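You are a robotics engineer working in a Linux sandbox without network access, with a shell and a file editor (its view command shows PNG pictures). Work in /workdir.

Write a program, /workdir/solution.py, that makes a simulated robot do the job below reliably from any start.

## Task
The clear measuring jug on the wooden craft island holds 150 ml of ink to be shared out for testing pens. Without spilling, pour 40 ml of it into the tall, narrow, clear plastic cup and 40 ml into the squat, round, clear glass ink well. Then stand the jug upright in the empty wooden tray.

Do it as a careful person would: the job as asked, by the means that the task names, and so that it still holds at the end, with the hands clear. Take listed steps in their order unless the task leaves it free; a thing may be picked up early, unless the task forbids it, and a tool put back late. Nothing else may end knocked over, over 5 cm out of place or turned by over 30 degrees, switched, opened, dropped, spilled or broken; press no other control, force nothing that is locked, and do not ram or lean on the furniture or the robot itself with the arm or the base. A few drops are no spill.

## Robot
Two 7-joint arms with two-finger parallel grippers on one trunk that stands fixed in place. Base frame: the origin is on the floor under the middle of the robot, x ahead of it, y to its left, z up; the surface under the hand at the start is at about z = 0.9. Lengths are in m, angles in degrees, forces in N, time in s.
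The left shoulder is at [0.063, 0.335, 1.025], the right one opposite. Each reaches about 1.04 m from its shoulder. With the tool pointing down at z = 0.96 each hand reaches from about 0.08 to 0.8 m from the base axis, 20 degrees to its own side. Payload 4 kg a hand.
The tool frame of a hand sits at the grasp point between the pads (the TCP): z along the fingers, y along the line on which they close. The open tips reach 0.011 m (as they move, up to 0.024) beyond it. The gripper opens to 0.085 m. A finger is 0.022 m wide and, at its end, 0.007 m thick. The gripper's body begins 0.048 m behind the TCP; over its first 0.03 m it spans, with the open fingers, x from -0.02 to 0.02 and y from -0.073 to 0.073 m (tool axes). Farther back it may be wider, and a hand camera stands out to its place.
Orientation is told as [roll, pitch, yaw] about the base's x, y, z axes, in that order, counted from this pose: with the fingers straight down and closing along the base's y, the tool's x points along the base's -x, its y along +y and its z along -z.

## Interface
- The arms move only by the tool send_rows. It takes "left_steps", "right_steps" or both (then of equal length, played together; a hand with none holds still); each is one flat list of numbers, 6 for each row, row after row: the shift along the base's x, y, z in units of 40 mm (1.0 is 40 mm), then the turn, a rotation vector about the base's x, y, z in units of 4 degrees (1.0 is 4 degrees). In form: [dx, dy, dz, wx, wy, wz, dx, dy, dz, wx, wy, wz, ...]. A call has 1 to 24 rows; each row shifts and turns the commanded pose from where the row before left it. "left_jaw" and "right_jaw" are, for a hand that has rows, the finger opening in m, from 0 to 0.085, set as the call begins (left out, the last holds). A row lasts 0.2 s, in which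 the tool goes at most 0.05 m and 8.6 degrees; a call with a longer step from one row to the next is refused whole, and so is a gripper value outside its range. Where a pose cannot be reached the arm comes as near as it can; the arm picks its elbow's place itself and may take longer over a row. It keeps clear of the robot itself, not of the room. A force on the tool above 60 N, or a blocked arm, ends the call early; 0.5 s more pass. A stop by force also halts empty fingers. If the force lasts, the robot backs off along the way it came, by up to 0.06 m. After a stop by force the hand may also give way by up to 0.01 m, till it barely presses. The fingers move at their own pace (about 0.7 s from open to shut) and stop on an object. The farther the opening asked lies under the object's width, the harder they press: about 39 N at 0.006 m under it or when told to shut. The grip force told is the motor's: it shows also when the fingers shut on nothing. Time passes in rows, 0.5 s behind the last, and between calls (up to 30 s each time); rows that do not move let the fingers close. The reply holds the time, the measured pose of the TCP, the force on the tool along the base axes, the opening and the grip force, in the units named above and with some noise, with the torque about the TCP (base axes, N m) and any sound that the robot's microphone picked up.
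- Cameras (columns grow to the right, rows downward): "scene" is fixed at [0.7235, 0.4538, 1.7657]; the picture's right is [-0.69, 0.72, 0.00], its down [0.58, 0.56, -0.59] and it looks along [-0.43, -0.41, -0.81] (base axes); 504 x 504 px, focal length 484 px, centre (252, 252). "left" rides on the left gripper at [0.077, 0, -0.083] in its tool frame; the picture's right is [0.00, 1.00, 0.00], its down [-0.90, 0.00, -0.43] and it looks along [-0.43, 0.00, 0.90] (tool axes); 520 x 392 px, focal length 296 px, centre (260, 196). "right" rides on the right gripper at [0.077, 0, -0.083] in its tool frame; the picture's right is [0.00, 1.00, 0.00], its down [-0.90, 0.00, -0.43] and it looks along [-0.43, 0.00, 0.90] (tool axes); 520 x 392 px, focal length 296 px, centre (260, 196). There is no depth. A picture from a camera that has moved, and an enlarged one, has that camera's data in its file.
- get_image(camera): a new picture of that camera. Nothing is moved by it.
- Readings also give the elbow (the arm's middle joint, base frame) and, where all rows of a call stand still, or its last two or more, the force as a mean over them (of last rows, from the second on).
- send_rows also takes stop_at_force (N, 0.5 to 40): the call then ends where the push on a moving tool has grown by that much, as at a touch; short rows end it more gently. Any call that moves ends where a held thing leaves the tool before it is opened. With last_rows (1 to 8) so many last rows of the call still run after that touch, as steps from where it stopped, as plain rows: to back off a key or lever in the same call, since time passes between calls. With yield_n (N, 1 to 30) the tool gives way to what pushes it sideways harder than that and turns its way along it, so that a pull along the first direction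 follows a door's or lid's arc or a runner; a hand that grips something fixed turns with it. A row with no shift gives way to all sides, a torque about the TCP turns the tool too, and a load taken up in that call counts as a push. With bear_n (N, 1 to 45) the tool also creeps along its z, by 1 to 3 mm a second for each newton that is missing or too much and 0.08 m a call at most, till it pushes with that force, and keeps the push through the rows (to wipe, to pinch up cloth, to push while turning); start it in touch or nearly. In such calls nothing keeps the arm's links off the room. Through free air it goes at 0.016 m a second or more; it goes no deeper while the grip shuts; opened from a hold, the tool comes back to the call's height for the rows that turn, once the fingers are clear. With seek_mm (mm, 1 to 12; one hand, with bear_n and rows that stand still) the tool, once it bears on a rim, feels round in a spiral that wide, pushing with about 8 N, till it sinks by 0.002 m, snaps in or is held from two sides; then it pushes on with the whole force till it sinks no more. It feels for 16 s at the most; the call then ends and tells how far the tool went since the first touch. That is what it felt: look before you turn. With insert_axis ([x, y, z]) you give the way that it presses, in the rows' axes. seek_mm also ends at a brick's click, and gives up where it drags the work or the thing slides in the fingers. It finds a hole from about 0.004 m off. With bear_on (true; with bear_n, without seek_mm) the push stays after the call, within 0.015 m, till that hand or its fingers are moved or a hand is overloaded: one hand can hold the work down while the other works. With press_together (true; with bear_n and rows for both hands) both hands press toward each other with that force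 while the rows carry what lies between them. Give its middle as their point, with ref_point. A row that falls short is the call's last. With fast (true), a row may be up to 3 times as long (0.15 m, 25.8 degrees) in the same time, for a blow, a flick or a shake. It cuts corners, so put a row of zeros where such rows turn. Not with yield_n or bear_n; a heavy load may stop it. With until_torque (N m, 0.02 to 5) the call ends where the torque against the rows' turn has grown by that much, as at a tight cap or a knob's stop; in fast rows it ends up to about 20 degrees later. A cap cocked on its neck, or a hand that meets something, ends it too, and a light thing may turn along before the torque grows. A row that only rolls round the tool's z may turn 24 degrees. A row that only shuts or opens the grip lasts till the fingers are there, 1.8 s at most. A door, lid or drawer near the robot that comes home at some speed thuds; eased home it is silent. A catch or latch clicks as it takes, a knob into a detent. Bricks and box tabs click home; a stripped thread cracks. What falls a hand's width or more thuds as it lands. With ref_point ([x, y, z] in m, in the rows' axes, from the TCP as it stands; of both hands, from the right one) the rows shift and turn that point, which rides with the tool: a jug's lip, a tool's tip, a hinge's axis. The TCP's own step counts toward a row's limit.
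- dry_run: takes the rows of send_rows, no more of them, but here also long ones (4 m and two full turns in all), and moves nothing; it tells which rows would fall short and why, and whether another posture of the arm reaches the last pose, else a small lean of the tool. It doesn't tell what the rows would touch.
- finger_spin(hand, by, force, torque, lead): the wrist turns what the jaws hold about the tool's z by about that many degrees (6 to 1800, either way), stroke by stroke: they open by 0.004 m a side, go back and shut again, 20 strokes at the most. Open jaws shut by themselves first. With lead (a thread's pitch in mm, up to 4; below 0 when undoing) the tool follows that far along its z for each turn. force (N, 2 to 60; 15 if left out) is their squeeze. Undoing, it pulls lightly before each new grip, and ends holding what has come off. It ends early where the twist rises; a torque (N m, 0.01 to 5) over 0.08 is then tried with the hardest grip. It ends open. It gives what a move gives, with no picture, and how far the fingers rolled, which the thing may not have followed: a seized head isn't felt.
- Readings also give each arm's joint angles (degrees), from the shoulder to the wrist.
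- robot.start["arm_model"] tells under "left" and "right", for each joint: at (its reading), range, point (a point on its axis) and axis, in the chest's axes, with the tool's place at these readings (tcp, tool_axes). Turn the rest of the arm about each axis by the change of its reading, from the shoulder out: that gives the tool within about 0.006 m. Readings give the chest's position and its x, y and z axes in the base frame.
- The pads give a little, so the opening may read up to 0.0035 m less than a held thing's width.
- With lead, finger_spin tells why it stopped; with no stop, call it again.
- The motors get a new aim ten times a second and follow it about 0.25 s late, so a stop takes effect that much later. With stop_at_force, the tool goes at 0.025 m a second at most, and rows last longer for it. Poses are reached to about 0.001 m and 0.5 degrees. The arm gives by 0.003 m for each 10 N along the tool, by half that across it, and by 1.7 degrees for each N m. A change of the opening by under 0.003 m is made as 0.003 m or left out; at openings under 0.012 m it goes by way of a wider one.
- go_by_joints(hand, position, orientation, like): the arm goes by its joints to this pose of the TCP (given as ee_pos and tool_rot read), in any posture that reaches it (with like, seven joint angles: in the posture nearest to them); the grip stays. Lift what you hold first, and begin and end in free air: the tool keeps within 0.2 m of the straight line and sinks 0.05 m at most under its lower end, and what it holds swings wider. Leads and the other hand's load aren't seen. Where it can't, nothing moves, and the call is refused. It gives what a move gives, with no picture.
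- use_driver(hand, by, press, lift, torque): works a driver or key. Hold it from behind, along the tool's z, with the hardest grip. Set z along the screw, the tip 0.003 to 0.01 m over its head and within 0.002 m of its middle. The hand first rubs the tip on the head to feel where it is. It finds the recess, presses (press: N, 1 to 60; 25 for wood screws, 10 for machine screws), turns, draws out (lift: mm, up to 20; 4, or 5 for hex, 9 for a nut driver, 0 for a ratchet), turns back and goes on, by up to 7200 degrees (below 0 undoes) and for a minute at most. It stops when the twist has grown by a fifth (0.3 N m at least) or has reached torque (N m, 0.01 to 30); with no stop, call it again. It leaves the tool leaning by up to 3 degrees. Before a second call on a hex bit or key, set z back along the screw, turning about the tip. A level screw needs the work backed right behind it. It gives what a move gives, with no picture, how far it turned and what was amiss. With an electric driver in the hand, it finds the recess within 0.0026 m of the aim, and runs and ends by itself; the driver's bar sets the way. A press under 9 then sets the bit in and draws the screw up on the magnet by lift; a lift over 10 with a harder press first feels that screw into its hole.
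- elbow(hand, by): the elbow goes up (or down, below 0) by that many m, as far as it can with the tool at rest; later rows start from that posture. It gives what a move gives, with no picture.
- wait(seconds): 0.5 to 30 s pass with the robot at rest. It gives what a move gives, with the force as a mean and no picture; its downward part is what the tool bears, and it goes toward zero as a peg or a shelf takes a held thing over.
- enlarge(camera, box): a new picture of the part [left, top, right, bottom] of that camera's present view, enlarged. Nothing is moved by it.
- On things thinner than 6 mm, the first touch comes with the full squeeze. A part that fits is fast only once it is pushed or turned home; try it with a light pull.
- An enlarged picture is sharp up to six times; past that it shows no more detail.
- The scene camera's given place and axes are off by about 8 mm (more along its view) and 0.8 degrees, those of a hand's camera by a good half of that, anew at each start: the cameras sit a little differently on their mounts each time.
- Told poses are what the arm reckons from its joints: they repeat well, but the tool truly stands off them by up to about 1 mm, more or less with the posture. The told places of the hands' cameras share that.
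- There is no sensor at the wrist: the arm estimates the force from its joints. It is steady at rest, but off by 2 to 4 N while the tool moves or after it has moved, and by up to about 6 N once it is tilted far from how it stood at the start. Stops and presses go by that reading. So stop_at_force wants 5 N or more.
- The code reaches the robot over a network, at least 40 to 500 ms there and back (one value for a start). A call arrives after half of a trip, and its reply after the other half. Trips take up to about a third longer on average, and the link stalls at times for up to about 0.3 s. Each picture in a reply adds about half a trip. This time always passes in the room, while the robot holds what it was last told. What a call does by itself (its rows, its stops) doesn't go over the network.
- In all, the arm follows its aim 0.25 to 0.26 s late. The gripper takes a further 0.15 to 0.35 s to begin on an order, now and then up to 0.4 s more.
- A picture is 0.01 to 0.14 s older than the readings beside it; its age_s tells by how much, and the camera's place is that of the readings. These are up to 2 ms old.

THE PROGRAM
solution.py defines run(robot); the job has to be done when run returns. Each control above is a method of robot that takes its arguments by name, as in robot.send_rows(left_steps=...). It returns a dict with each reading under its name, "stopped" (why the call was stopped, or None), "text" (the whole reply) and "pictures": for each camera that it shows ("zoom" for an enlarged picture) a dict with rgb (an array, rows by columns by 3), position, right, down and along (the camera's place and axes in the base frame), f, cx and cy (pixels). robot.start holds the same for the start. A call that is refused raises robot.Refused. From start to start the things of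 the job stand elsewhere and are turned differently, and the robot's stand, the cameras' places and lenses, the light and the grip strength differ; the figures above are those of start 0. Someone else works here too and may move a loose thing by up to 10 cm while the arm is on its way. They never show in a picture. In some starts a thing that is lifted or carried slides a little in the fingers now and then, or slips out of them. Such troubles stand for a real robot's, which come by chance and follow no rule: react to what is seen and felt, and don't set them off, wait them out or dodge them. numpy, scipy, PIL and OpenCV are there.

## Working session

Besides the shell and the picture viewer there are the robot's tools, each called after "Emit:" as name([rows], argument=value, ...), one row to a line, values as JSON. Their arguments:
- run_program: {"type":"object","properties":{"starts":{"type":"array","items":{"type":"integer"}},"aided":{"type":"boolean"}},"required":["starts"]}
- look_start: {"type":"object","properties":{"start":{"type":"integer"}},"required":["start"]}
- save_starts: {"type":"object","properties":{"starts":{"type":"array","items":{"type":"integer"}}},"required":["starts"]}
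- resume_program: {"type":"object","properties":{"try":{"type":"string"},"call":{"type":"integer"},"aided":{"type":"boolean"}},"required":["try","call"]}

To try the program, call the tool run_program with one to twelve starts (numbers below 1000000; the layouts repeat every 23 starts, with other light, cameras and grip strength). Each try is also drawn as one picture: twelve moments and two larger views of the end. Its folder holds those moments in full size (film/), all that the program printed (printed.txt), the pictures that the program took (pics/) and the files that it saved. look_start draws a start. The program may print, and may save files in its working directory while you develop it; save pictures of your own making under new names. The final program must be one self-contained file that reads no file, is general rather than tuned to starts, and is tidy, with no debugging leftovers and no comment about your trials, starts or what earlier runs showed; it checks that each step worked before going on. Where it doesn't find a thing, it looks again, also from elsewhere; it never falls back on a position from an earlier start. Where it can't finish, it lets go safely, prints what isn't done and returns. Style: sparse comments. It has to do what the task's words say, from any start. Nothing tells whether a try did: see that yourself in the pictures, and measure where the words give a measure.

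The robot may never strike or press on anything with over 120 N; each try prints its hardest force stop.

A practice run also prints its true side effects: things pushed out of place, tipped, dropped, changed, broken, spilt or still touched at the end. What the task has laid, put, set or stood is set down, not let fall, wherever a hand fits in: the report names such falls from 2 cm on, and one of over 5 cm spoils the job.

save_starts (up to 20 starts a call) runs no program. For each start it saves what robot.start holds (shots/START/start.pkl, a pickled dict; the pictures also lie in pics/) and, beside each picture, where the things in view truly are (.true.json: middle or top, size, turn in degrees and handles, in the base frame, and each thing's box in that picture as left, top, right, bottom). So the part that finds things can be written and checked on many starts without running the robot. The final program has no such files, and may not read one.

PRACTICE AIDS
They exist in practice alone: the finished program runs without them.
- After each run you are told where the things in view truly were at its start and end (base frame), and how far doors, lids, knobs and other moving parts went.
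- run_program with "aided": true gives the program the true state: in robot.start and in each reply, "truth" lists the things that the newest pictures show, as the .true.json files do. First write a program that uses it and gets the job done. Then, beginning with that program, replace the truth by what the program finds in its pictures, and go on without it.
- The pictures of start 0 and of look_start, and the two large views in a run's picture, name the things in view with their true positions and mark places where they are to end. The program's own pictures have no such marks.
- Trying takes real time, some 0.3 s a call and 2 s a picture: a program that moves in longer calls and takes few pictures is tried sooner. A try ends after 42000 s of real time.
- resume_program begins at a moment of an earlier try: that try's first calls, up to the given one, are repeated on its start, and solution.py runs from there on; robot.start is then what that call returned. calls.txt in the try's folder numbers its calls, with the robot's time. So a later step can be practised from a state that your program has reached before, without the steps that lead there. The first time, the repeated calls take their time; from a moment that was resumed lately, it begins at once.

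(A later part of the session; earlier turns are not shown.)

```bash
cd /workdir && cat src/c_plan.py src/d_robot.py
```

```text
# ---------------------------------------------------------------- planning
# A jug state is [x, y, z, yaw, tilt], with x, y, z the place of its lip.

READY_TILT = rad(50)
CARRY_HEIGHT = 0.11
CARRY_STYLES = np.array([[0, 0], [0.12, 0], [0.06, 1]])
LIFT = np.eye(5)[2]
RING = heading(np.arange(12) * np.pi / 6)
JUG_SKIN = np.concatenate([RING * (0.05 + 0.066 * z) + UP * z for z in np.linspace(0, 0.145, 5)]
                          + [[LIP, [0.1, 0, 0.03], [0.1, 0, 0.08]]])
JUG_BALLS = np.array([[0, 0, 0.03], [0, 0, 0.075], [0, 0, 0.12]])
JUG_RADII = np.array([0.06, 0.06, 0.07])


class Hold:
    """The tool's pose in the jug's frame (one, or a batch)."""

    def __init__(self, p, R):
        self.p, self.R = p, R

    def __getitem__(self, index):
        return Hold(self.p[index], self.R[index])

    def tool(self, state):
        axes = jug_axes(state[..., 3], state[..., 4])
        return state[..., :3] + apply(axes, self.p - LIP), axes @ self.R


HOLDS = Hold(np.array([GRIP, GRIP]), TOOL_ZERO @ spin(UP, [np.pi / 2, -np.pi / 2]))


def jug_points(state, points):
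    return state[..., None, :3] + (points - LIP) @ transpose(jug_axes(state[..., 3], state[..., 4]))


def standing(foot, yaw):
    yaw = np.asarray(yaw, float)[..., None]
    return np.concatenate([foot + apply(jug_axes(yaw[..., 0], 0), LIP), yaw, 0 * yaw], -1)


def pouring(vessel, yaw, tilt):
    """The lip just over the vessel's mouth, no lower than the jug's foot allows."""
    yaw, tilt = np.broadcast_arrays(np.asarray(yaw, float), np.asarray(tilt, float))
    lip = vessel.place + vessel.set_back * heading(yaw)
    foot = 0.010 + LIP[2] * np.cos(tilt) - 0.022 * np.sin(tilt)
    lip[..., 2] = TABLE + np.maximum(foot, vessel.height + vessel.lip_gap + 0.06 * np.maximum(rad(64) - tilt, 0))
    return np.concatenate([lip, yaw[..., None], tilt[..., None]], -1)


def smooth(x):
    x = np.clip(x, 0, 1)
    return x * x * (3 - 2 * x)


def raised(states, height):
    """The states lifted until the whole jug is that high above the table."""
    lowest = jug_points(states, JUG_SKIN[:12])[..., 2].min(-1)
    return states + np.maximum(TABLE + height - lowest, 0)[..., None] * LIFT


def carry(arm, hold, a, b, hover, style, count):
    """Paths (batch, step, state) from a up and over to above b.

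    A style tells how far the wrist bows toward the shoulder and whether the jug rides upright."""
    def wrist(state):
        p, R = hold.tool(state)
        return p - 0.31 * R[..., 2]

    share = np.linspace(0, 1, count + 1)[1:, None, None]
    top_a, top_b, over = raised(a, CARRY_HEIGHT), raised(b, hover), smooth((share - 0.15) / 0.85)
    pull, upright = style.T[:, :, None]
    path = top_a * (1 - over) + top_b * over
    path[..., 4:] *= 1 - upright * smooth(np.minimum(share - 0.1, 1 - share) / 0.35)
    path = raised(path - LIFT, (CARRY_HEIGHT + (hover - CARRY_HEIGHT) * smooth(1.6 * over - 0.6))[..., 0])
    goal = wrist(top_a) * (1 - over) + wrist(top_b) * over
    goal += pull * 4 * over * (1 - over) * unit((arm.points[1] - goal) * [1, 1, 0])
    path[..., :2] += (goal - wrist(path))[..., :2]
    return np.swapaxes(path + (a - top_a) * (1 - smooth(share / 0.25)), 0, 1)


def jug_gap(states, posts):
    return post_gap(jug_points(states, JUG_SKIN), posts).min(-1)


def strain(arm, q, posts):
    """Above 0 near a joint limit or an obstacle; above 1 too near."""
    return np.maximum((rad(16) - arm.slack(q)) / rad(11), (0.035 - room_gap(arm.balls(q), posts)) / 0.025)


def follow(arm, q, hold, path, posts):
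    """Run jug paths through the arm; gives the postures (batch, step, joint) and the worst strain."""
    postures, worst = [], np.zeros(len(q))
    for k in range(path.shape[1]):
        before = q
        q, miss = arm.solve(q, *hold.tool(path[:, k]), 3)
        worst = np.maximum.reduce([worst, strain(arm, q, posts), miss / 0.002 - 0.3,
                                   np.abs(q - before).max(1) / 0.6 - 0.5])
        postures.append(q)
    return np.stack(postures, 1), worst


class Leg:
    """One carry: its start posture and hold, its path and postures, and how many goals lie open from it."""

    def __init__(self, q, hold, start, end, style, path, postures):
        self.q, self.hold, self.start, self.end, self.style = q, hold, start, end, style
        self.path, self.postures = path, postures
        self.reach, self.cost = 0, np.inf


def plan(arm, q, hold, state, goals, posts):
    """Beam search through the goals from a batch of starts; gives the first legs, the best first."""
    legs, origin, cost = [], None, np.maximum(strain(arm, q, posts), 0) * 2
    for depth, goal in enumerate(goals):
        turns = rad(np.arange(-240, 241, 20 if depth else 10))
        i, turn, style = (g.ravel() for g in np.meshgrid(range(len(q)), turns, range(len(CARRY_STYLES))))
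        visit, fault = goal.visit(arm, state[i, 3] + turn, posts)
        p, R = hold[i].tool(visit[:, 0])
        keep = (fault < 1) & (np.linalg.norm(p - 0.31 * R[..., 2] - arm.points[1], axis=1) < 0.735)
        if not keep.any():
            break
        i, turn, style, visit, fault = i[keep], turn[keep], CARRY_STYLES[style[keep]], visit[keep], fault[keep]
        path = carry(arm, hold[i], state[i], visit[:, 0], goal.hover, style, 16)
        fault = np.maximum(fault, (0.02 - jug_gap(path[:, 3:], posts).min(1)) / 0.006)
        path = np.concatenate([path, visit], 1)
        postures, worst = follow(arm, q[i], hold[i], path, posts)
        worst = np.maximum(worst, fault)
        total = cost[i] + 2 * worst + 0.25 * np.abs(turn) + style @ [1, 0.3]
        order = np.argsort(total)
        order = order[worst[order] < 1]
        kind = np.c_[np.round(visit[:, 0, 3] / 0.3), np.round(postures[:, -1, 6] / 1.5), hold[i].R[:, 0, 1]]
        best = order[np.sort(np.unique(kind[order], axis=0, return_index=True)[1])][:28]
        if not len(best):
            break
        if depth == 0:
            legs = [Leg(q[i[k]], hold[i[k]], state[i[k]], visit[k, 0], style[k], path[k], postures[k]) for k in best]
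        origin = origin[i[best]] if depth else np.arange(len(best))
        q, hold, state, cost = postures[best, -1], hold[i[best]], visit[best, -1], total[best]
        for k, c in reversed(list(zip(origin, cost))):
            legs[k].reach, legs[k].cost = depth + 1, c
    return sorted(legs, key=lambda leg: (-leg.reach, leg.cost))


def plan_grasp(arm, foot, yaw, goals, posts):
    start = standing(foot, yaw)
    which, q = arm.postures(*HOLDS.tool(start))
    if not len(q):
        return []
    worst = follow(arm, q, HOLDS[which], np.tile(start + 0.07 * LIFT, (len(q), 1, 1)), posts)[1]
    keep = np.flatnonzero((worst < 1) & (strain(arm, q, posts) < 1))
    if not len(keep):
        return []
    return plan(arm, q[keep], HOLDS[which[keep]], np.tile(start, (len(keep), 1)), goals, posts)
# ---------------------------------------------------------------- moving

OTHER = {"left": "right", "right": "left"}
SIDE = {"left": 1, "right": -1}


def camera_pose(eye, target, down):
    """Tool poses that put the hand's camera at eye, aimed at target."""
    along = unit(target - eye)
    right = unit(np.cross(down, along))
    R = np.stack([right, np.cross(along, right), along], -1) @ CAMERA_AXES.T
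    return eye - R @ CAMERA_AT, R


class Body:
    """The robot, with the bookkeeping that its calls need."""

    def __init__(self, robot):
        self.robot = robot
        self.state = robot.start
        self.arms = {hand: Arm(robot.start, hand) for hand in OTHER}
        self.aim = {hand: self.pose(hand) for hand in OTHER}
        self.loads = {}  # hand: the balls that cover what it holds, in the tool's frame
        self.random = np.random.default_rng(0)

    def pose(self, hand):
        turn = Rotation.from_euler("xyz", self.state[hand + "_tool_rot"], degrees=True)
        return np.array(self.state[hand + "_ee_pos"]), turn.as_matrix() @ TOOL_ZERO

    def joints(self, hand):
        return rad(self.state[hand + "_joint angles"])

    def solid(self, hand, q=None):
        """Middles and radii of the balls that cover an arm and its load, now or in the given postures."""
        q = self.joints(hand) if q is None else q
        balls, radii = self.arms[hand].balls(q), ARM_RADII
        if hand in self.loads:
            p, R, _, _ = self.arms[hand].forward(q)
            balls = np.concatenate([balls, p[..., None, :] + self.loads[hand] @ transpose(R)], -2)
            radii = np.r_[radii, JUG_RADII]
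        return balls.reshape(-1, 3), np.resize(radii, balls.size // 3)

    def rows(self, hand, poses, **options):
        """One row for each pose; gives the reason if the motion was stopped."""
        steps, (p0, R0) = [], self.aim[hand]
        for p, R in poses:
            steps.append(np.r_[(p - p0) / 0.04, turn_of(R @ R0.T) / rad(4)])
            p0, R0 = p, R
        for k in range(0, len(steps), 24):
            self.state = self.robot.send_rows(**{hand + "_steps": np.ravel(steps[k:k + 24]).tolist()}, **options)
            if self.state["stopped"] or "out of reach" in self.state["text"]:
                self.aim[hand] = self.pose(hand)
                return self.state["stopped"] or "out of reach"
        self.aim[hand] = (p0, R0)
        return None

    def line(self, hand, p, R=None, step=0.02, **options):
        p0, R0 = self.aim[hand]
        turn = np.zeros(3) if R is None else turn_of(R @ R0.T)
        count = int(1.5 * max(np.linalg.norm(p - p0) / step, np.linalg.norm(turn) / rad(7))) + 1
        return self.rows(hand, [(p0 + (p - p0) * t, Rotation.from_rotvec(turn * t).as_matrix() @ R0)
                                for t in eased(count)], **options)

    def jaw(self, hand, opening):
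        self.rows(hand, [self.aim[hand]], **{hand + "_jaw": opening})
        return self.state[hand + "_grip_width"]

    def gap(self, hand, q, posts):
        balls = self.arms[hand].balls(q)
        return np.minimum(room_gap(balls, posts),
                          ball_gap(balls, ARM_RADII, *self.solid(OTHER[hand])) - 0.02)

    def route(self, hand, goal, posts):
        """Postures that lead to goal, straight or by one stop, clear of everything; None if there are none."""
        arm, now = self.arms[hand], self.joints(hand)
        need = min(0.03, self.gap(hand, np.array([now, goal]), posts).min() - 0.003)

        def clear(a, b):
            count = int(np.abs(b - a).max() / 0.1) + 2
            return self.gap(hand, np.linspace(a, b, count), posts).min(0) > need

        if clear(now, goal):
            return [goal]
        share = self.random.uniform(0.1, 0.9, (90, 1))
        stops = now + (goal - now) * share + self.random.normal(size=(90, 7)) * [.4, .3, .3, .3, .4, .4, 0] - [0, .2, 0, 0, 0, 0, 0]
        stops = np.clip(stops, arm.low + 0.15, arm.high - 0.15)
        stops = stops[clear(np.tile(now, (90, 1)), stops) & clear(stops, np.tile(goal, (90, 1)))]
        if not len(stops):
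            return None
        return [stops[np.argmin(np.abs(stops - now).max(1) + np.abs(stops - goal).max(1))], goal]

    def swing(self, hand, goal, posts):
        """Go to a posture by the joints; tells whether the arm got there."""
        for q in self.route(hand, goal, posts) or []:
            p, R, _, _ = self.arms[hand].forward(q)
            angles = Rotation.from_matrix(R @ TOOL_ZERO).as_euler("xyz", degrees=True)
            try:
                self.state = self.robot.go_by_joints(hand=hand, position=p.tolist(), orientation=angles.tolist(),
                                                     like=np.degrees(q).tolist())
            except self.robot.Refused:
                return False
            self.aim[hand] = self.pose(hand) if self.state["stopped"] else (p, R)
            if self.state["stopped"]:
                return False
        return np.linalg.norm(self.pose(hand)[0] - self.arms[hand].forward(goal)[0]) < 0.005

    def reach(self, hand, p, R, cost, posts, avoid):
        """Swing to the cheapest of the poses that can be reached clear of the posts and of avoid."""
        arm = self.arms[hand]
        which, q = arm.postures(p, R, also=self.joints(hand))
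        good = (self.gap(hand, q, posts) > 0.02) & (arm.slack(q) > rad(4))
        order = np.argsort(cost[which] + 0.3 * np.abs(q - self.joints(hand)).max(1))
        free = (k for k in order[good[order]] if avoid is None or ball_gap(arm.balls(q[k]), ARM_RADII, *avoid) > 0.03)
        return any(self.swing(hand, q[k], posts) for k in islice(free, 10))

    def aim_camera(self, hand, target, bearings, heights, ranges, posts, avoid=None):
        """Put the hand's camera where it looks at target; earlier choices in each list are preferred."""
        choices = bearings, heights, ranges, rad([0, 50, -50])
        ranks = np.array(np.meshgrid(*[range(len(c)) for c in choices])).reshape(4, -1)
        bearing, height, distance, roll = (np.asarray(c)[r][:, None] for c, r in zip(choices, ranks))
        level = heading(bearing[:, 0])
        eye = target + distance * (level * np.cos(height) + UP * np.sin(height))
        down = (UP * np.cos(height) - level * np.sin(height)) * np.cos(roll) + np.cross(UP, level) * np.sin(roll)
        return self.reach(hand, *camera_pose(eye, target, down), [0.12, 0.4, 0.3, 0.3] @ ranks, posts, avoid)

    def stow(self, hand, posts, avoid=None):
        """Hold the hand high, on its own side."""
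        places = np.array([[0.33, 0.42, 1.3], [0.3, 0.55, 1.3], [0.2, 0.68, 1.3]]) * [1, SIDE[hand], 1]
        turns = TOOL_ZERO @ spin(UP, rad([0, 90, 180, 270]))
        return self.reach(hand, np.repeat(places, 4, 0), np.tile(turns, (3, 1, 1)), np.repeat([0, 0.2, 0.4], 4), posts, avoid)
```

```bash
cd /workdir && cat src/e_view.py src/f_fit.py src/g_jug.py
```

```text
# ---------------------------------------------------------------- cameras

class View:
    """One picture from a hand's camera; mount is that camera's error, shared by all its pictures."""

    def __init__(self, picture, mount):
        self.rgb, self.mount = picture["rgb"], mount
        self.f, self.centre = picture["f"], np.array([picture["cx"], picture["cy"]]) - 0.5
        self.told_eye = np.array(picture["position"])
        self.told_axes = Rotation.from_matrix(np.c_[picture["right"], picture["down"], picture["along"]]).as_matrix()
        self.log = np.log(self.rgb.astype(np.float32) + 12)

    @property
    def eye(self):
        return self.told_eye + self.told_axes @ self.mount[:3]

    @property
    def axes(self):
        return self.told_axes @ cv2.Rodrigues(self.mount[3:])[0]

    def project(self, points):
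        d = (points - self.eye) @ self.axes
        return self.centre + self.f * d[..., :2] / np.maximum(d[..., 2:], 0.01)

    def back(self, pixels, z):
        ray = np.concatenate([(pixels - self.centre) / self.f, np.ones_like(pixels[..., :1])], -1) @ self.axes.T
        return self.eye + ray * (z - self.eye[2]) / ray[..., 2:]

    def scale(self, point):
        """Pixels to the metre at a point."""
        return self.f / max((point - self.eye) @ self.axes[:, 2], 0.01)

    def shows(self, pixels, margin=2):
        """Whether the pixels are in the picture and clear of the open fingers."""
        x, y = np.moveaxis((pixels - self.centre) / self.f, -1, 0)
        inside = (pixels > margin) & (pixels < np.array(self.rgb.shape[1::-1]) - 1 - margin)
        return inside.all(-1) & ((y < 0.13) | (np.abs(x) < 0.27))


def sample(image, pixels):
    pixels = np.asarray(pixels, np.float32)
    flat = pixels.reshape(-1, pixels.shape[-2], 2)
    values = cv2.remap(image, flat, None, cv2.INTER_LINEAR, borderMode=cv2.BORDER_REPLICATE)
    return values.reshape(pixels.shape[:-1] + image.shape[2:])


def blur(image, sigma):
    return cv2.GaussianBlur(image, (0, 0), sigma)


def grid(xs, ys, z=TABLE):
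    return np.stack(np.broadcast_arrays(xs[:, None], ys[None, :], z), -1)


def grain_matches(a, b, search):
    """Cells of one flattened picture of the table and the cells of another that show the same grain."""
    (image_a, seen_a), (image_b, seen_b) = a, b
    half, pairs = 15, []
    reach = half + search
    for i, j in np.argwhere((seen_a & seen_b)[::16, ::16]) * 16:
        if min(i, j, image_a.shape[0] - 1 - i, image_a.shape[1] - 1 - j) < reach:
            continue
        score = cv2.matchTemplate(image_b[i - reach:i + reach + 1, j - reach:j + reach + 1],
                                  image_a[i - half:i + half + 1, j - half:j + half + 1], cv2.TM_CCOEFF_NORMED)
        _, best, _, (x, y) = cv2.minMaxLoc(score)
        if best < 0.75 or not (0 < x < 2 * search and 0 < y < 2 * search):
            continue
        c = score[y - 1:y + 2, x - 1:x + 2]
        mixed = (c[2, 2] + c[0, 0] - c[2, 0] - c[0, 2]) / 4
        curve = np.array([[c[2, 1] + c[0, 1] - 2 * best, mixed], [mixed, c[1, 2] + c[1, 0] - 2 * best]])
        if np.linalg.eigvalsh(curve)[1] < -0.01:
            nudge = -np.linalg.solve(curve, [c[2, 1] - c[0, 1], c[1, 2] - c[1, 0]]) / 2
            pairs.append([[i, j], np.array([i + y, j + x]) - search + np.clip(nudge, -1, 1)])
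    return np.array(pairs, float)


def calibrate(views, mounts):
    """Correct the mounts until all views agree on the table's grain; gives the disagreement left."""
    cell, corner = 0.0015, np.array([0.2, -0.55])
    table = grid(corner[0] + cell * np.arange(440), corner[1] + cell * np.arange(760))
    spread = np.tile([0.004, 0.004, 0.008, 0.008, 0.008, 0.008], len(mounts))

    def flatten(view):
        pixels, grey = view.project(table), view.log.mean(2)
        flat = sample(grey, pixels)
        seen = view.shows(pixels) & (flat > np.log(55)) & (unit(view.eye - table)[..., 2] > 0.4)
        return blur(flat, 0.9) - blur(flat, 4), ndimage.minimum_filter(seen, 33)

    def misfit(x):
        for mount, values in zip(mounts, (x * spread).reshape(-1, 6)):
            mount[:] = values
        gaps = [(a.back(in_a, TABLE) - b.back(in_b, TABLE))[:, :2].ravel() for a, b, in_a, in_b in matches]
        return np.concatenate(gaps + [x * 0.0005]) / 0.0005

    for search in (16, 5, 3):
        flats, matches = [flatten(view) for view in views], []
        for i, a in enumerate(views):
            for j, b in enumerate(views[:i]):
                pairs = grain_matches(flats[i], flats[j], search)
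                if len(pairs) > 3:
                    points = np.dstack([corner + cell * pairs, np.full(pairs.shape[:2], TABLE)])
                    matches.append((a, b, a.project(points[:, 0]), b.project(points[:, 1])))
        if sum(len(match[2]) for match in matches) < 60:
            return np.inf
        fit = least_squares(misfit, np.concatenate(mounts) / spread, loss="soft_l1" if search > 5 else "cauchy")
        left = np.median(np.abs(misfit(fit.x))) * 0.0005
    return left


# ---------------------------------------------------------------- fitting shapes to pictures
# A cue turns colour profiles (place on the outline, outward step, log RGB) into evidence of at most 1.

TINT = np.float32([-0.78, 1.0, -0.25])  # cancels the grain; clear things come out higher than wood


def inkiness(log):
    """About 0.3 on the ink, 0 on grey and blue, below 0 on wood."""
    return (log[..., 0] + log[..., 2]) / 2 - log[..., 1]


def slope(profiles, order=1):
    along = ndimage.uniform_filter1d(profiles, 3, axis=0)
    return ndimage.gaussian_filter1d(along, 2, axis=1, order=order) * 5 ** order


def soft(x, scale):
    return x / (np.abs(x) + scale)


def tint_cue(profiles):
    tint, shade = -slope(profiles @ TINT), -slope(profiles[..., 0])
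    return soft(tint, 0.025) * np.exp(-(tint / 0.17) ** 2 - ((shade + 0.12) / 0.3) ** 2)


def ink_cue(profiles):
    return soft(-slope(np.clip(inkiness(profiles), -0.2, 0.3) - 0.15 * profiles[..., 1]), 0.2)


def red_cue(profiles):
    return soft(-slope(inkiness(profiles), 2), 0.15)


def band_cue(profiles):
    return soft(-slope(profiles.mean(-1), 2), 0.3)


def line_cue(profiles):
    strength = soft(np.abs(slope(profiles.mean(-1), 2)), 0.15)
    strength = ndimage.gaussian_filter1d(strength, 1.5, axis=1)
    return 2 * (strength - ndimage.uniform_filter1d(strength, 25, axis=1))


def trace(view, corners, lines):
    """Places along a shape's lines, or along its outline if it has none: (from, to, share, outward)."""
    pixels = view.project(corners)
    if lines is None:
        hull = cv2.convexHull(pixels.astype(np.float32), returnPoints=False)[:, 0]
        lines = np.c_[hull, np.roll(hull, -1)]
    span = pixels[lines[:, 1]] - pixels[lines[:, 0]]
    length = np.linalg.norm(span, axis=1) + 1e-9
    ends = np.cumsum(length)
    at = np.linspace(0, ends[-1], int(np.clip(ends[-1] / 2, 8, 200)), endpoint=False)
    k = np.searchsorted(ends, at, side="right")
    share = (1 - (ends[k] - at) / length[k])[:, None]
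    return lines[k, 0], lines[k, 1], share, span[k, ::-1] * [1, -1] / length[k, None]


def evidence(view, part, values, spread, fineness):
    """A cue's strength across a part's outline, and how far each value shifts that outline."""
    shape, lines, cue = part
    corners = shape(values)
    a, b, share, outward = trace(view, corners, lines)

    def places(corners):
        pixels = view.project(corners)
        return pixels[a] * (1 - share) + pixels[b] * share

    here = places(corners)
    step = max(0.5, fineness * view.scale(corners.mean(0)) / 2)
    shifts = np.stack([((places(shape(values + 0.05 * nudge)) - here) * outward).sum(1) / (0.05 * step)
                       for nudge in np.diag(spread)], 1)
    reach = int(min(3 * np.linalg.norm(shifts, axis=1).max(), 70)) + 14
    pixels = here[:, None] + outward[:, None] * step * np.arange(-reach, reach + 1)[:, None]
    strength = cue(sample(view.log, pixels)) * view.shows(pixels)
    seen = view.shows(here) & ((corners[a] - view.eye) @ view.axes[:, 2] > 0.03)
    return strength[seen], shifts[seen], max(seen.mean(), min(seen.sum() / 80, 1)) * (seen.sum() > 5)


def fit(parts, views, guess, spread, finenesses, prior=0.0, start=None):
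    """The values near guess at which the parts (shape, lines, cue) match the views best, and the match."""
    random = np.random.default_rng(0)
    guess, spread = np.asarray(guess, float), np.asarray(spread, float)
    values, width, match = guess if start is None else start, spread, 0.0
    for fineness in finenesses:
        found = [evidence(view, part[:3], values, width, fineness) for view in views for part in parts if len(part) < 4 or view in part[3]]
        found = [item for item in found if item[2] > 0.25]
        if not found:
            return guess, 0.0
        middle, cover = np.zeros(len(guess)), np.eye(len(guess))
        for _ in range(6 + len(guess)):
            tries = np.vstack([middle, random.multivariate_normal(middle, cover, 15 * len(guess) ** 2)])
            scores = 0
            for strength, shifts, weight in found:
                at = np.clip(tries @ shifts.T + strength.shape[1] // 2, 0, strength.shape[1] - 1.001)
                rows, low = np.arange(len(strength)), at.astype(int)
                scores = scores + weight * (strength[rows, low] * (low + 1 - at) + strength[rows, low + 1] * (at - low)).mean(1)
            scores = scores / (sum(item[2] for item in found) + 0.3 * len(parts))
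            scores -= prior * (((values + tries * width - guess) / spread) ** 2).sum(1)
            best = tries[np.argsort(-scores)[:len(tries) // 10]]
            cover = 0.3 * cover + 0.7 * (best - middle).T @ (best - middle) / len(best)
            middle, match = best.mean(0), scores.max()
        values, width = values + middle * width, width * 0.4
    return values, match


# ---------------------------------------------------------------- the jug and its ink

CIRCLE = heading(np.arange(48) * np.pi / 24)
SQUARE = np.array([[1, 1, 0], [-1, 1, 0], [-1, -1, 0], [1, -1, 0]], float)
AROUND = np.arange(72) * np.pi / 36
SPOUT = np.exp(-((AROUND - np.pi) / 0.294) ** 2)[:, None]
FLOOR, BORE, TAPER = 0.0035, 0.0474, 0.072


def loop(count):
    return np.c_[np.arange(count), np.roll(np.arange(count), -1)]


def handle_piece(*sections):
    """Corners of an oval tube; a section is (x, z, slant, size)."""
    a, b, _ = CIRCLE[::3].T
    return np.vstack([[x, 0, z] + size * np.c_[0.0052 * a * np.cos(slant), 0.011 * b, 0.0052 * a * np.sin(slant)]
                      for x, z, slant, size in sections])


def scale_marks():
    heights = np.repeat([0.021, 0.037, 0.0524, 0.0674, 0.0815, 0.0954, 0.1086, 0.1215], 2)[:, None]
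    corners = heading(rad(np.tile([249, 258, 249, 266], 4))) * (0.0512 + 0.0608 * heights) + UP * heights
    return corners, np.arange(16).reshape(8, 2), red_cue


JUG_LINES = [
    (heading(AROUND) * (0.0586 + 0.0124 * SPOUT) + UP * (0.1448 - 0.001 * SPOUT), loop(72), line_cue),
    (handle_piece((0.093, 0.0305, 0, 0.5), (0.093, 0.0355, 0, 1), (0.0958, 0.118, 0, 1)), None, line_cue),
    (handle_piece((0.058, 0.1347, 1.57, 1), (0.079, 0.1347, 1.57, 1), (0.091, 0.13, 0.79, 1), (0.0958, 0.118, 0, 1)),
     None, line_cue),
    scale_marks()]


def amount_under(tilt, level):
    """How much the tilted jug holds up to a level, counted from its origin."""
    z = np.linspace(FLOOR, 0.145, 142, endpoint=False) + 0.0005
    tilt, level, radius = np.asarray(tilt)[..., None], np.asarray(level)[..., None], BORE + TAPER * z
    c = np.clip((z * np.cos(tilt) - level) / (radius * np.maximum(np.sin(tilt), 0.01)), -1, 1)
    return 1000 * (radius ** 2 * (np.arccos(c) - c * np.sqrt(1 - c * c))).sum(-1)


def ink_in_jug(up, amount):
    """Corners of the ink in the jug's frame, in which up is the vertical."""
    slant, levels = max(np.hypot(up[0], up[1]), 1e-6), np.linspace(-0.05, 0.04, 46)
    level = np.interp(amount, amount_under(np.arcsin(slant), levels), levels)
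    arc = np.linspace(-1, 1, 32) * np.arccos(np.clip((FLOOR * up[2] - level) / (slant * BORE), -1, 1))
    z = (level + slant * BORE * np.cos(arc)) / (up[2] - slant * TAPER * np.cos(arc))
    z = np.r_[np.clip(z, FLOOR, 0.145), np.full(32, FLOOR)][:, None]
    return np.tile(heading(arc + np.arctan2(-up[1], -up[0])), (2, 1)) * (BORE + TAPER * z) + UP * z


def slid(grasp, values):
    """The hold after the jug has shifted, rolled and pitched about the TCP and turned about its axis."""
    back, turn = Rotation.from_rotvec([-values[3], -values[4], 0]).as_matrix(), spin(UP, -values[5])
    return Hold(turn @ (grasp.p - back @ values[:3]), turn @ back @ grasp.R)


def measure_slide(views, grasp, tool, slide, amount):
    """How far the jug has slid since the grasp and what it holds, from the holder's view and any other."""
    def shape(corners):
        def posed(values):
            hold = slid(grasp, values)
            axes = tool[1] @ hold.R.T
            inside = ink_in_jug(axes[2], values[6])[corners] if isinstance(corners, slice) else corners
            return tool[0] + (inside - hold.p) @ axes.T
        return posed

    rim, bar, yoke, marks = [(shape(corners), lines, cue) for corners, lines, cue in JUG_LINES]
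    parts = [rim, rim, bar, yoke, (*marks, views[1:]), (shape(slice(32)), None, ink_cue), (shape(slice(64)), None, ink_cue)]
    guess, spread = np.r_[np.zeros(6), amount], [0.001, 0.0008, 0.006, 0.06, 0.04, 0.015, 12]
    starts = [np.r_[slide, amount], guess, guess + [0, 0, -0.008, 0, -0.04, 0, 0]]
    values, match = max((fit(parts, views, guess, spread, (0.004, 0.002, 0.001, 0.0006), 0.002, start) for start in starts),
                        key=lambda item: item[1])
    return values[:6], values[6], match


def dose_tilts(top):
    """The jug's tilt row by row: up to top, a moment there, and back."""
    return READY_TILT + (top - READY_TILT) * np.r_[eased(10), 1, 1, 1 - eased(7)]


def outflow(amount, top):
    """What a dose pours from a jug that holds amount: the lip acts as a weir."""
    tilts = np.interp(np.arange(0, 18, 0.25), range(19), dose_tilts(top))
    left = amount
    for room in amount_under(tilts, LIP[0] * np.sin(tilts) + LIP[2] * np.cos(tilts)):
        left = left - 0.011 * np.maximum(left - room, 0) ** 1.5
    return amount - left
```

```bash
cd /workdir && cat src/h_things.py
```

```text
# ---------------------------------------------------------------- finding the things

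CELL = 0.004
REGION = grid(np.arange(0.16, 0.82, CELL), np.arange(-0.54, 0.54, CELL))


def placed(points, values):
    return points @ spin(UP, values[2]).T + [values[0], values[1], TABLE]


def seen_from_all(views, look, heights):
    """The mean of look(view) over each upright line of REGION."""
    total, count = 0, 1.0
    for view in views:
        image = look(view).astype(np.float32)
        for height in heights:
            pixels = view.project(REGION + height * UP)
            shown = view.shows(pixels)
            total, count = total + sample(image, pixels) * shown, count + shown
    return (total / count).astype(np.float32)


def stands_out(score, inside, around):
    return cv2.filter2D(score, -1, (inside / inside.sum() - around / around.sum()).astype(np.float32))


def peaks(score, allowed, count):
    top = (score == ndimage.maximum_filter(score, 7)) & allowed & (score > 0)
    return REGION[top][np.argsort(-score[top])[:count], :2]


def clear_look(view):
    """High where a pixel is wood seen through something clear."""
    log = blur(view.log, 1.2)
    size = max(2, int(0.009 * view.f / (view.eye[2] - TABLE)))
    small = ndimage.median_filter(log[::size, ::size], (15, 15, 1))
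    change = log - cv2.resize(small, None, fx=size, fy=size)[:log.shape[0], :log.shape[1]]
    likely = (np.abs(change[..., 0] + 0.15) < 0.35) & (change @ TINT < 0.16) & (log[..., 0] > log[..., 2] + 0.1)
    return np.where(likely, np.clip(change @ TINT / 0.04, -0.5, 1), -0.2)


def inky_look(view):
    return np.clip((inkiness(blur(view.log, 1)) - 0.05) / 0.15, 0, 1)


def warmth(view):
    """About 1 on wood, 0 on white and grey, below 0 on blue."""
    rgb = cv2.medianBlur(view.rgb, 9) + np.float32(12)
    ratio = np.log(rgb[..., 0] / rgb[..., 2])
    return ratio / max(np.percentile(ratio, 70), 0.3)


def pale_look(view):
    warm = warmth(view)
    return (warm < 0.55) & (ndimage.minimum_filter(warm, 15) > -0.35) & (view.rgb.mean(2) > 60)


def clutter(views, known):
    """Posts over the pale things that stand up from the table."""
    tall = ndimage.binary_opening(seen_from_all(views, pale_look, [0.02, 0.05, 0.08]) > 0.55, iterations=4)
    tall &= (post_gap(REGION, known) > 0.025) & (REGION[..., 0] > 0.25)
    return [(x, y, 0.045, TABLE + 0.17) for x, y, _ in REGION[::8, ::8][tall[::8, ::8]]]


def plain_look(view):
    """High on wood that has no grain."""
    grey, log = view.log.mean(2), blur(view.log, 2)
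    rough = blur(np.abs(blur(grey, 1) - blur(grey, 3.5)), 2.5)
    return np.where(log[..., 0] - log[..., 2] > 0.2, np.clip(1.5 - rough / 0.008, -1, 1), -0.5)


class Thing:
    """Something on the table; values are its x, y and yaw."""

    values = None

    @property
    def place(self):
        return np.r_[self.values[:2], TABLE]

    def match(self, views, guess, spread, finenesses=(0.0015, 0.0008)):
        parts = [(lambda values, corners=corners: placed(corners, values), lines, cue) for corners, lines, cue in self.parts]
        return fit(parts, views, guess, spread, finenesses)

    def search(self, views, allowed):
        """The best place for the thing among the allowed cells of REGION, and its match."""
        found = [self.match(views, guess, self.spread, (0.003, 0.0015)) for guess in self.guesses(views, allowed)]
        if not found:
            return None, 0.0
        return self.match(views, max(found, key=lambda item: item[1])[0], np.multiply(self.spread, 0.5))


class Jug(Thing):
    name, least, spread = "jug", 0.1, (0.004, 0.004, 0.13)
    parts = JUG_LINES + [(corners, None, tint_cue) for corners, _, _ in JUG_LINES[1:3]]
    amount = 150.0

    def guesses(self, views, allowed):
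        distance = np.hypot(*np.mgrid[-18:19, -18:19]) * CELL
        score = stands_out(seen_from_all(views, inky_look, [0.015]), distance < 0.046, np.abs(distance - 0.064) < 0.008)
        ink = [(lambda values: placed(ink_in_jug(UP, self.amount), [*values, 0]), None, ink_cue)]
        places = [fit(ink, views, place, [0.005, 0.005], (0.003, 0.002)) for place in peaks(score - 0.2, allowed, 3)]
        if not places:
            return []
        return [[*max(places, key=lambda item: item[1])[0], yaw] for yaw in rad(np.arange(0, 360, 20))]

    def posts(self):
        return [(*self.place[:2], 0.072, TABLE + 0.145), (*placed(np.array([0.09, 0, 0]), self.values)[:2], 0.015, TABLE + 0.14)]


class Vessel(Thing):
    lip_gap, hover, spread = 0.009, CARRY_HEIGHT, (0.005, 0.005, 0.4)
    amount = 0.0

    def guesses(self, views, allowed):
        score = seen_from_all(views, clear_look, self.height * np.array([0.15, 0.5, 0.85]))
        return [[*place, yaw] for place in peaks(blur(score, 2.2) - blur(score, 9), allowed, 5) for yaw in self.yaws]

    def posts(self):
        return [(*self.place[:2], 0.03, TABLE + self.height)]

    def ink(self, values):
        """Corners of the ink in the vessel; values are x, y, yaw and the ink's depth."""
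        return placed(np.vstack([self.section * (self.bore + self.taper * depth) + UP * (self.floor + depth)
                                 for depth in (0, values[3])]), values)

    def read(self, view):
        """The amount of ink in the vessel, the vessel's values and the match."""
        parts, spread = [(self.ink, None, ink_cue)], np.array([0.0015, 0.0015, 0.04, 0.003])
        found = [fit(parts, [view], [*self.values, depth], spread, (0.002, 0.001), prior=0.005)
                 for depth in np.arange(0.003, self.height - 0.008, 0.006)]
        values, match = fit(parts, [view], max(found, key=lambda item: item[1])[0], spread / 3, (0.0008, 0.0005))
        depth = max(values[3], 0)
        return 1e6 * self.area * (self.bore + self.taper * depth / 2) ** 2 * depth, values[:3], match

    def visit(self, arm, yaw, posts):
        """The jug's states while it pours at each yaw, and how near they come to other things."""
        states = pouring(self, yaw[:, None], np.r_[READY_TILT, rad([62, 72, self.last_tilt]), READY_TILT])
        return states, (0.035 - jug_gap(states, [post for post in posts if post not in self.posts()]).min(1)) / 0.025


class Cup(Vessel):
    name, least, yaws = "cup", 0.2, (0, 0.8)
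    height, set_back, last_tilt = 0.085, 0.011, 76
    section, area, floor, bore, taper = SQUARE, 4, 0.003, 0.0175, 0
    parts = [(np.vstack([SQUARE * 0.0196, SQUARE * 0.0196 + height * UP]), None, tint_cue)]


class Well(Vessel):
    name, least, yaws = "ink well", 0.25, (0,)
    height, set_back, last_tilt = 0.045, 0.016, 80
    section, area, floor, bore, taper = CIRCLE, np.pi, 0.0035, 0.023, 0.085
    parts = [(np.vstack([CIRCLE * 0.026, CIRCLE * 0.0296 + height * UP]), None, tint_cue)]


class Tray(Thing):
    name, least, spread = "tray", 0.3, (0.007, 0.007, 0.06)
    hover, floor, half = 0.055, 0.011, np.array([0.13, 0.1, 0])
    parts = [(SQUARE * (half - [0.005, 0.005, 0]) + 0.034 * UP, loop(4), band_cue)]

    def guesses(self, views, allowed):
        plain, yaws, scores = seen_from_all(views, plain_look, [self.floor]), rad(np.arange(0, 180, 4)), []
        for yaw in yaws:
            cells = np.abs(grid(*[np.arange(-48, 49) * CELL] * 2, 0) @ spin(UP, yaw))
            out = (cells - self.half)[..., :2].max(-1)
            scores.append(stands_out(plain, out < -0.022, np.abs(out - 0.008) < 0.02))
        scores = np.array(scores) * allowed
        k, i, j = np.unravel_index(scores.argmax(), scores.shape)
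        return [[*REGION[i, j, :2], yaws[k]]] if scores.max() > 0.4 else []

    def posts(self):
        spots = grid(np.linspace(-0.1, 0.1, 5), np.linspace(-0.07, 0.07, 4), 0).reshape(-1, 3)
        return [(x, y, 0.04, TABLE + 0.035) for x, y, _ in placed(spots, self.values)]

    def visit(self, arm, yaw, posts):
        """The jug standing in the tray at each yaw: in the middle, or nearer the arm if that is far."""
        axes, home = spin(UP, self.values[2]), (arm.points[1] - self.place) * [1, 1, 0]
        want = axes.T @ unit(home) * max(np.linalg.norm(home) - 0.58, 0)
        handle, room = 0.09 * heading(yaw - self.values[2]), self.half + [-0.022, -0.022, 1]
        foot = np.clip(want - 0.25 * handle, -room - np.minimum(-0.053, handle - 0.015), room - np.maximum(0.053, handle + 0.015))
        states = standing(self.place + foot @ axes.T + self.floor * UP, yaw)[:, None]
        return states, (0.035 - jug_gap(states, [post for post in posts if post not in self.posts()]).min(1)) / 0.025


class Spot(Thing):
    """A free place on the table where the jug can be put down and taken anew."""

    name, hover = "free spot", 0.055

    def __init__(self, place):
        self.values = np.r_[place[:2], 0]

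    def visit(self, arm, yaw, posts):
        states = standing(self.place, yaw)[:, None]
        return states, (0.035 - jug_gap(states, posts).min(1)) / 0.025
```

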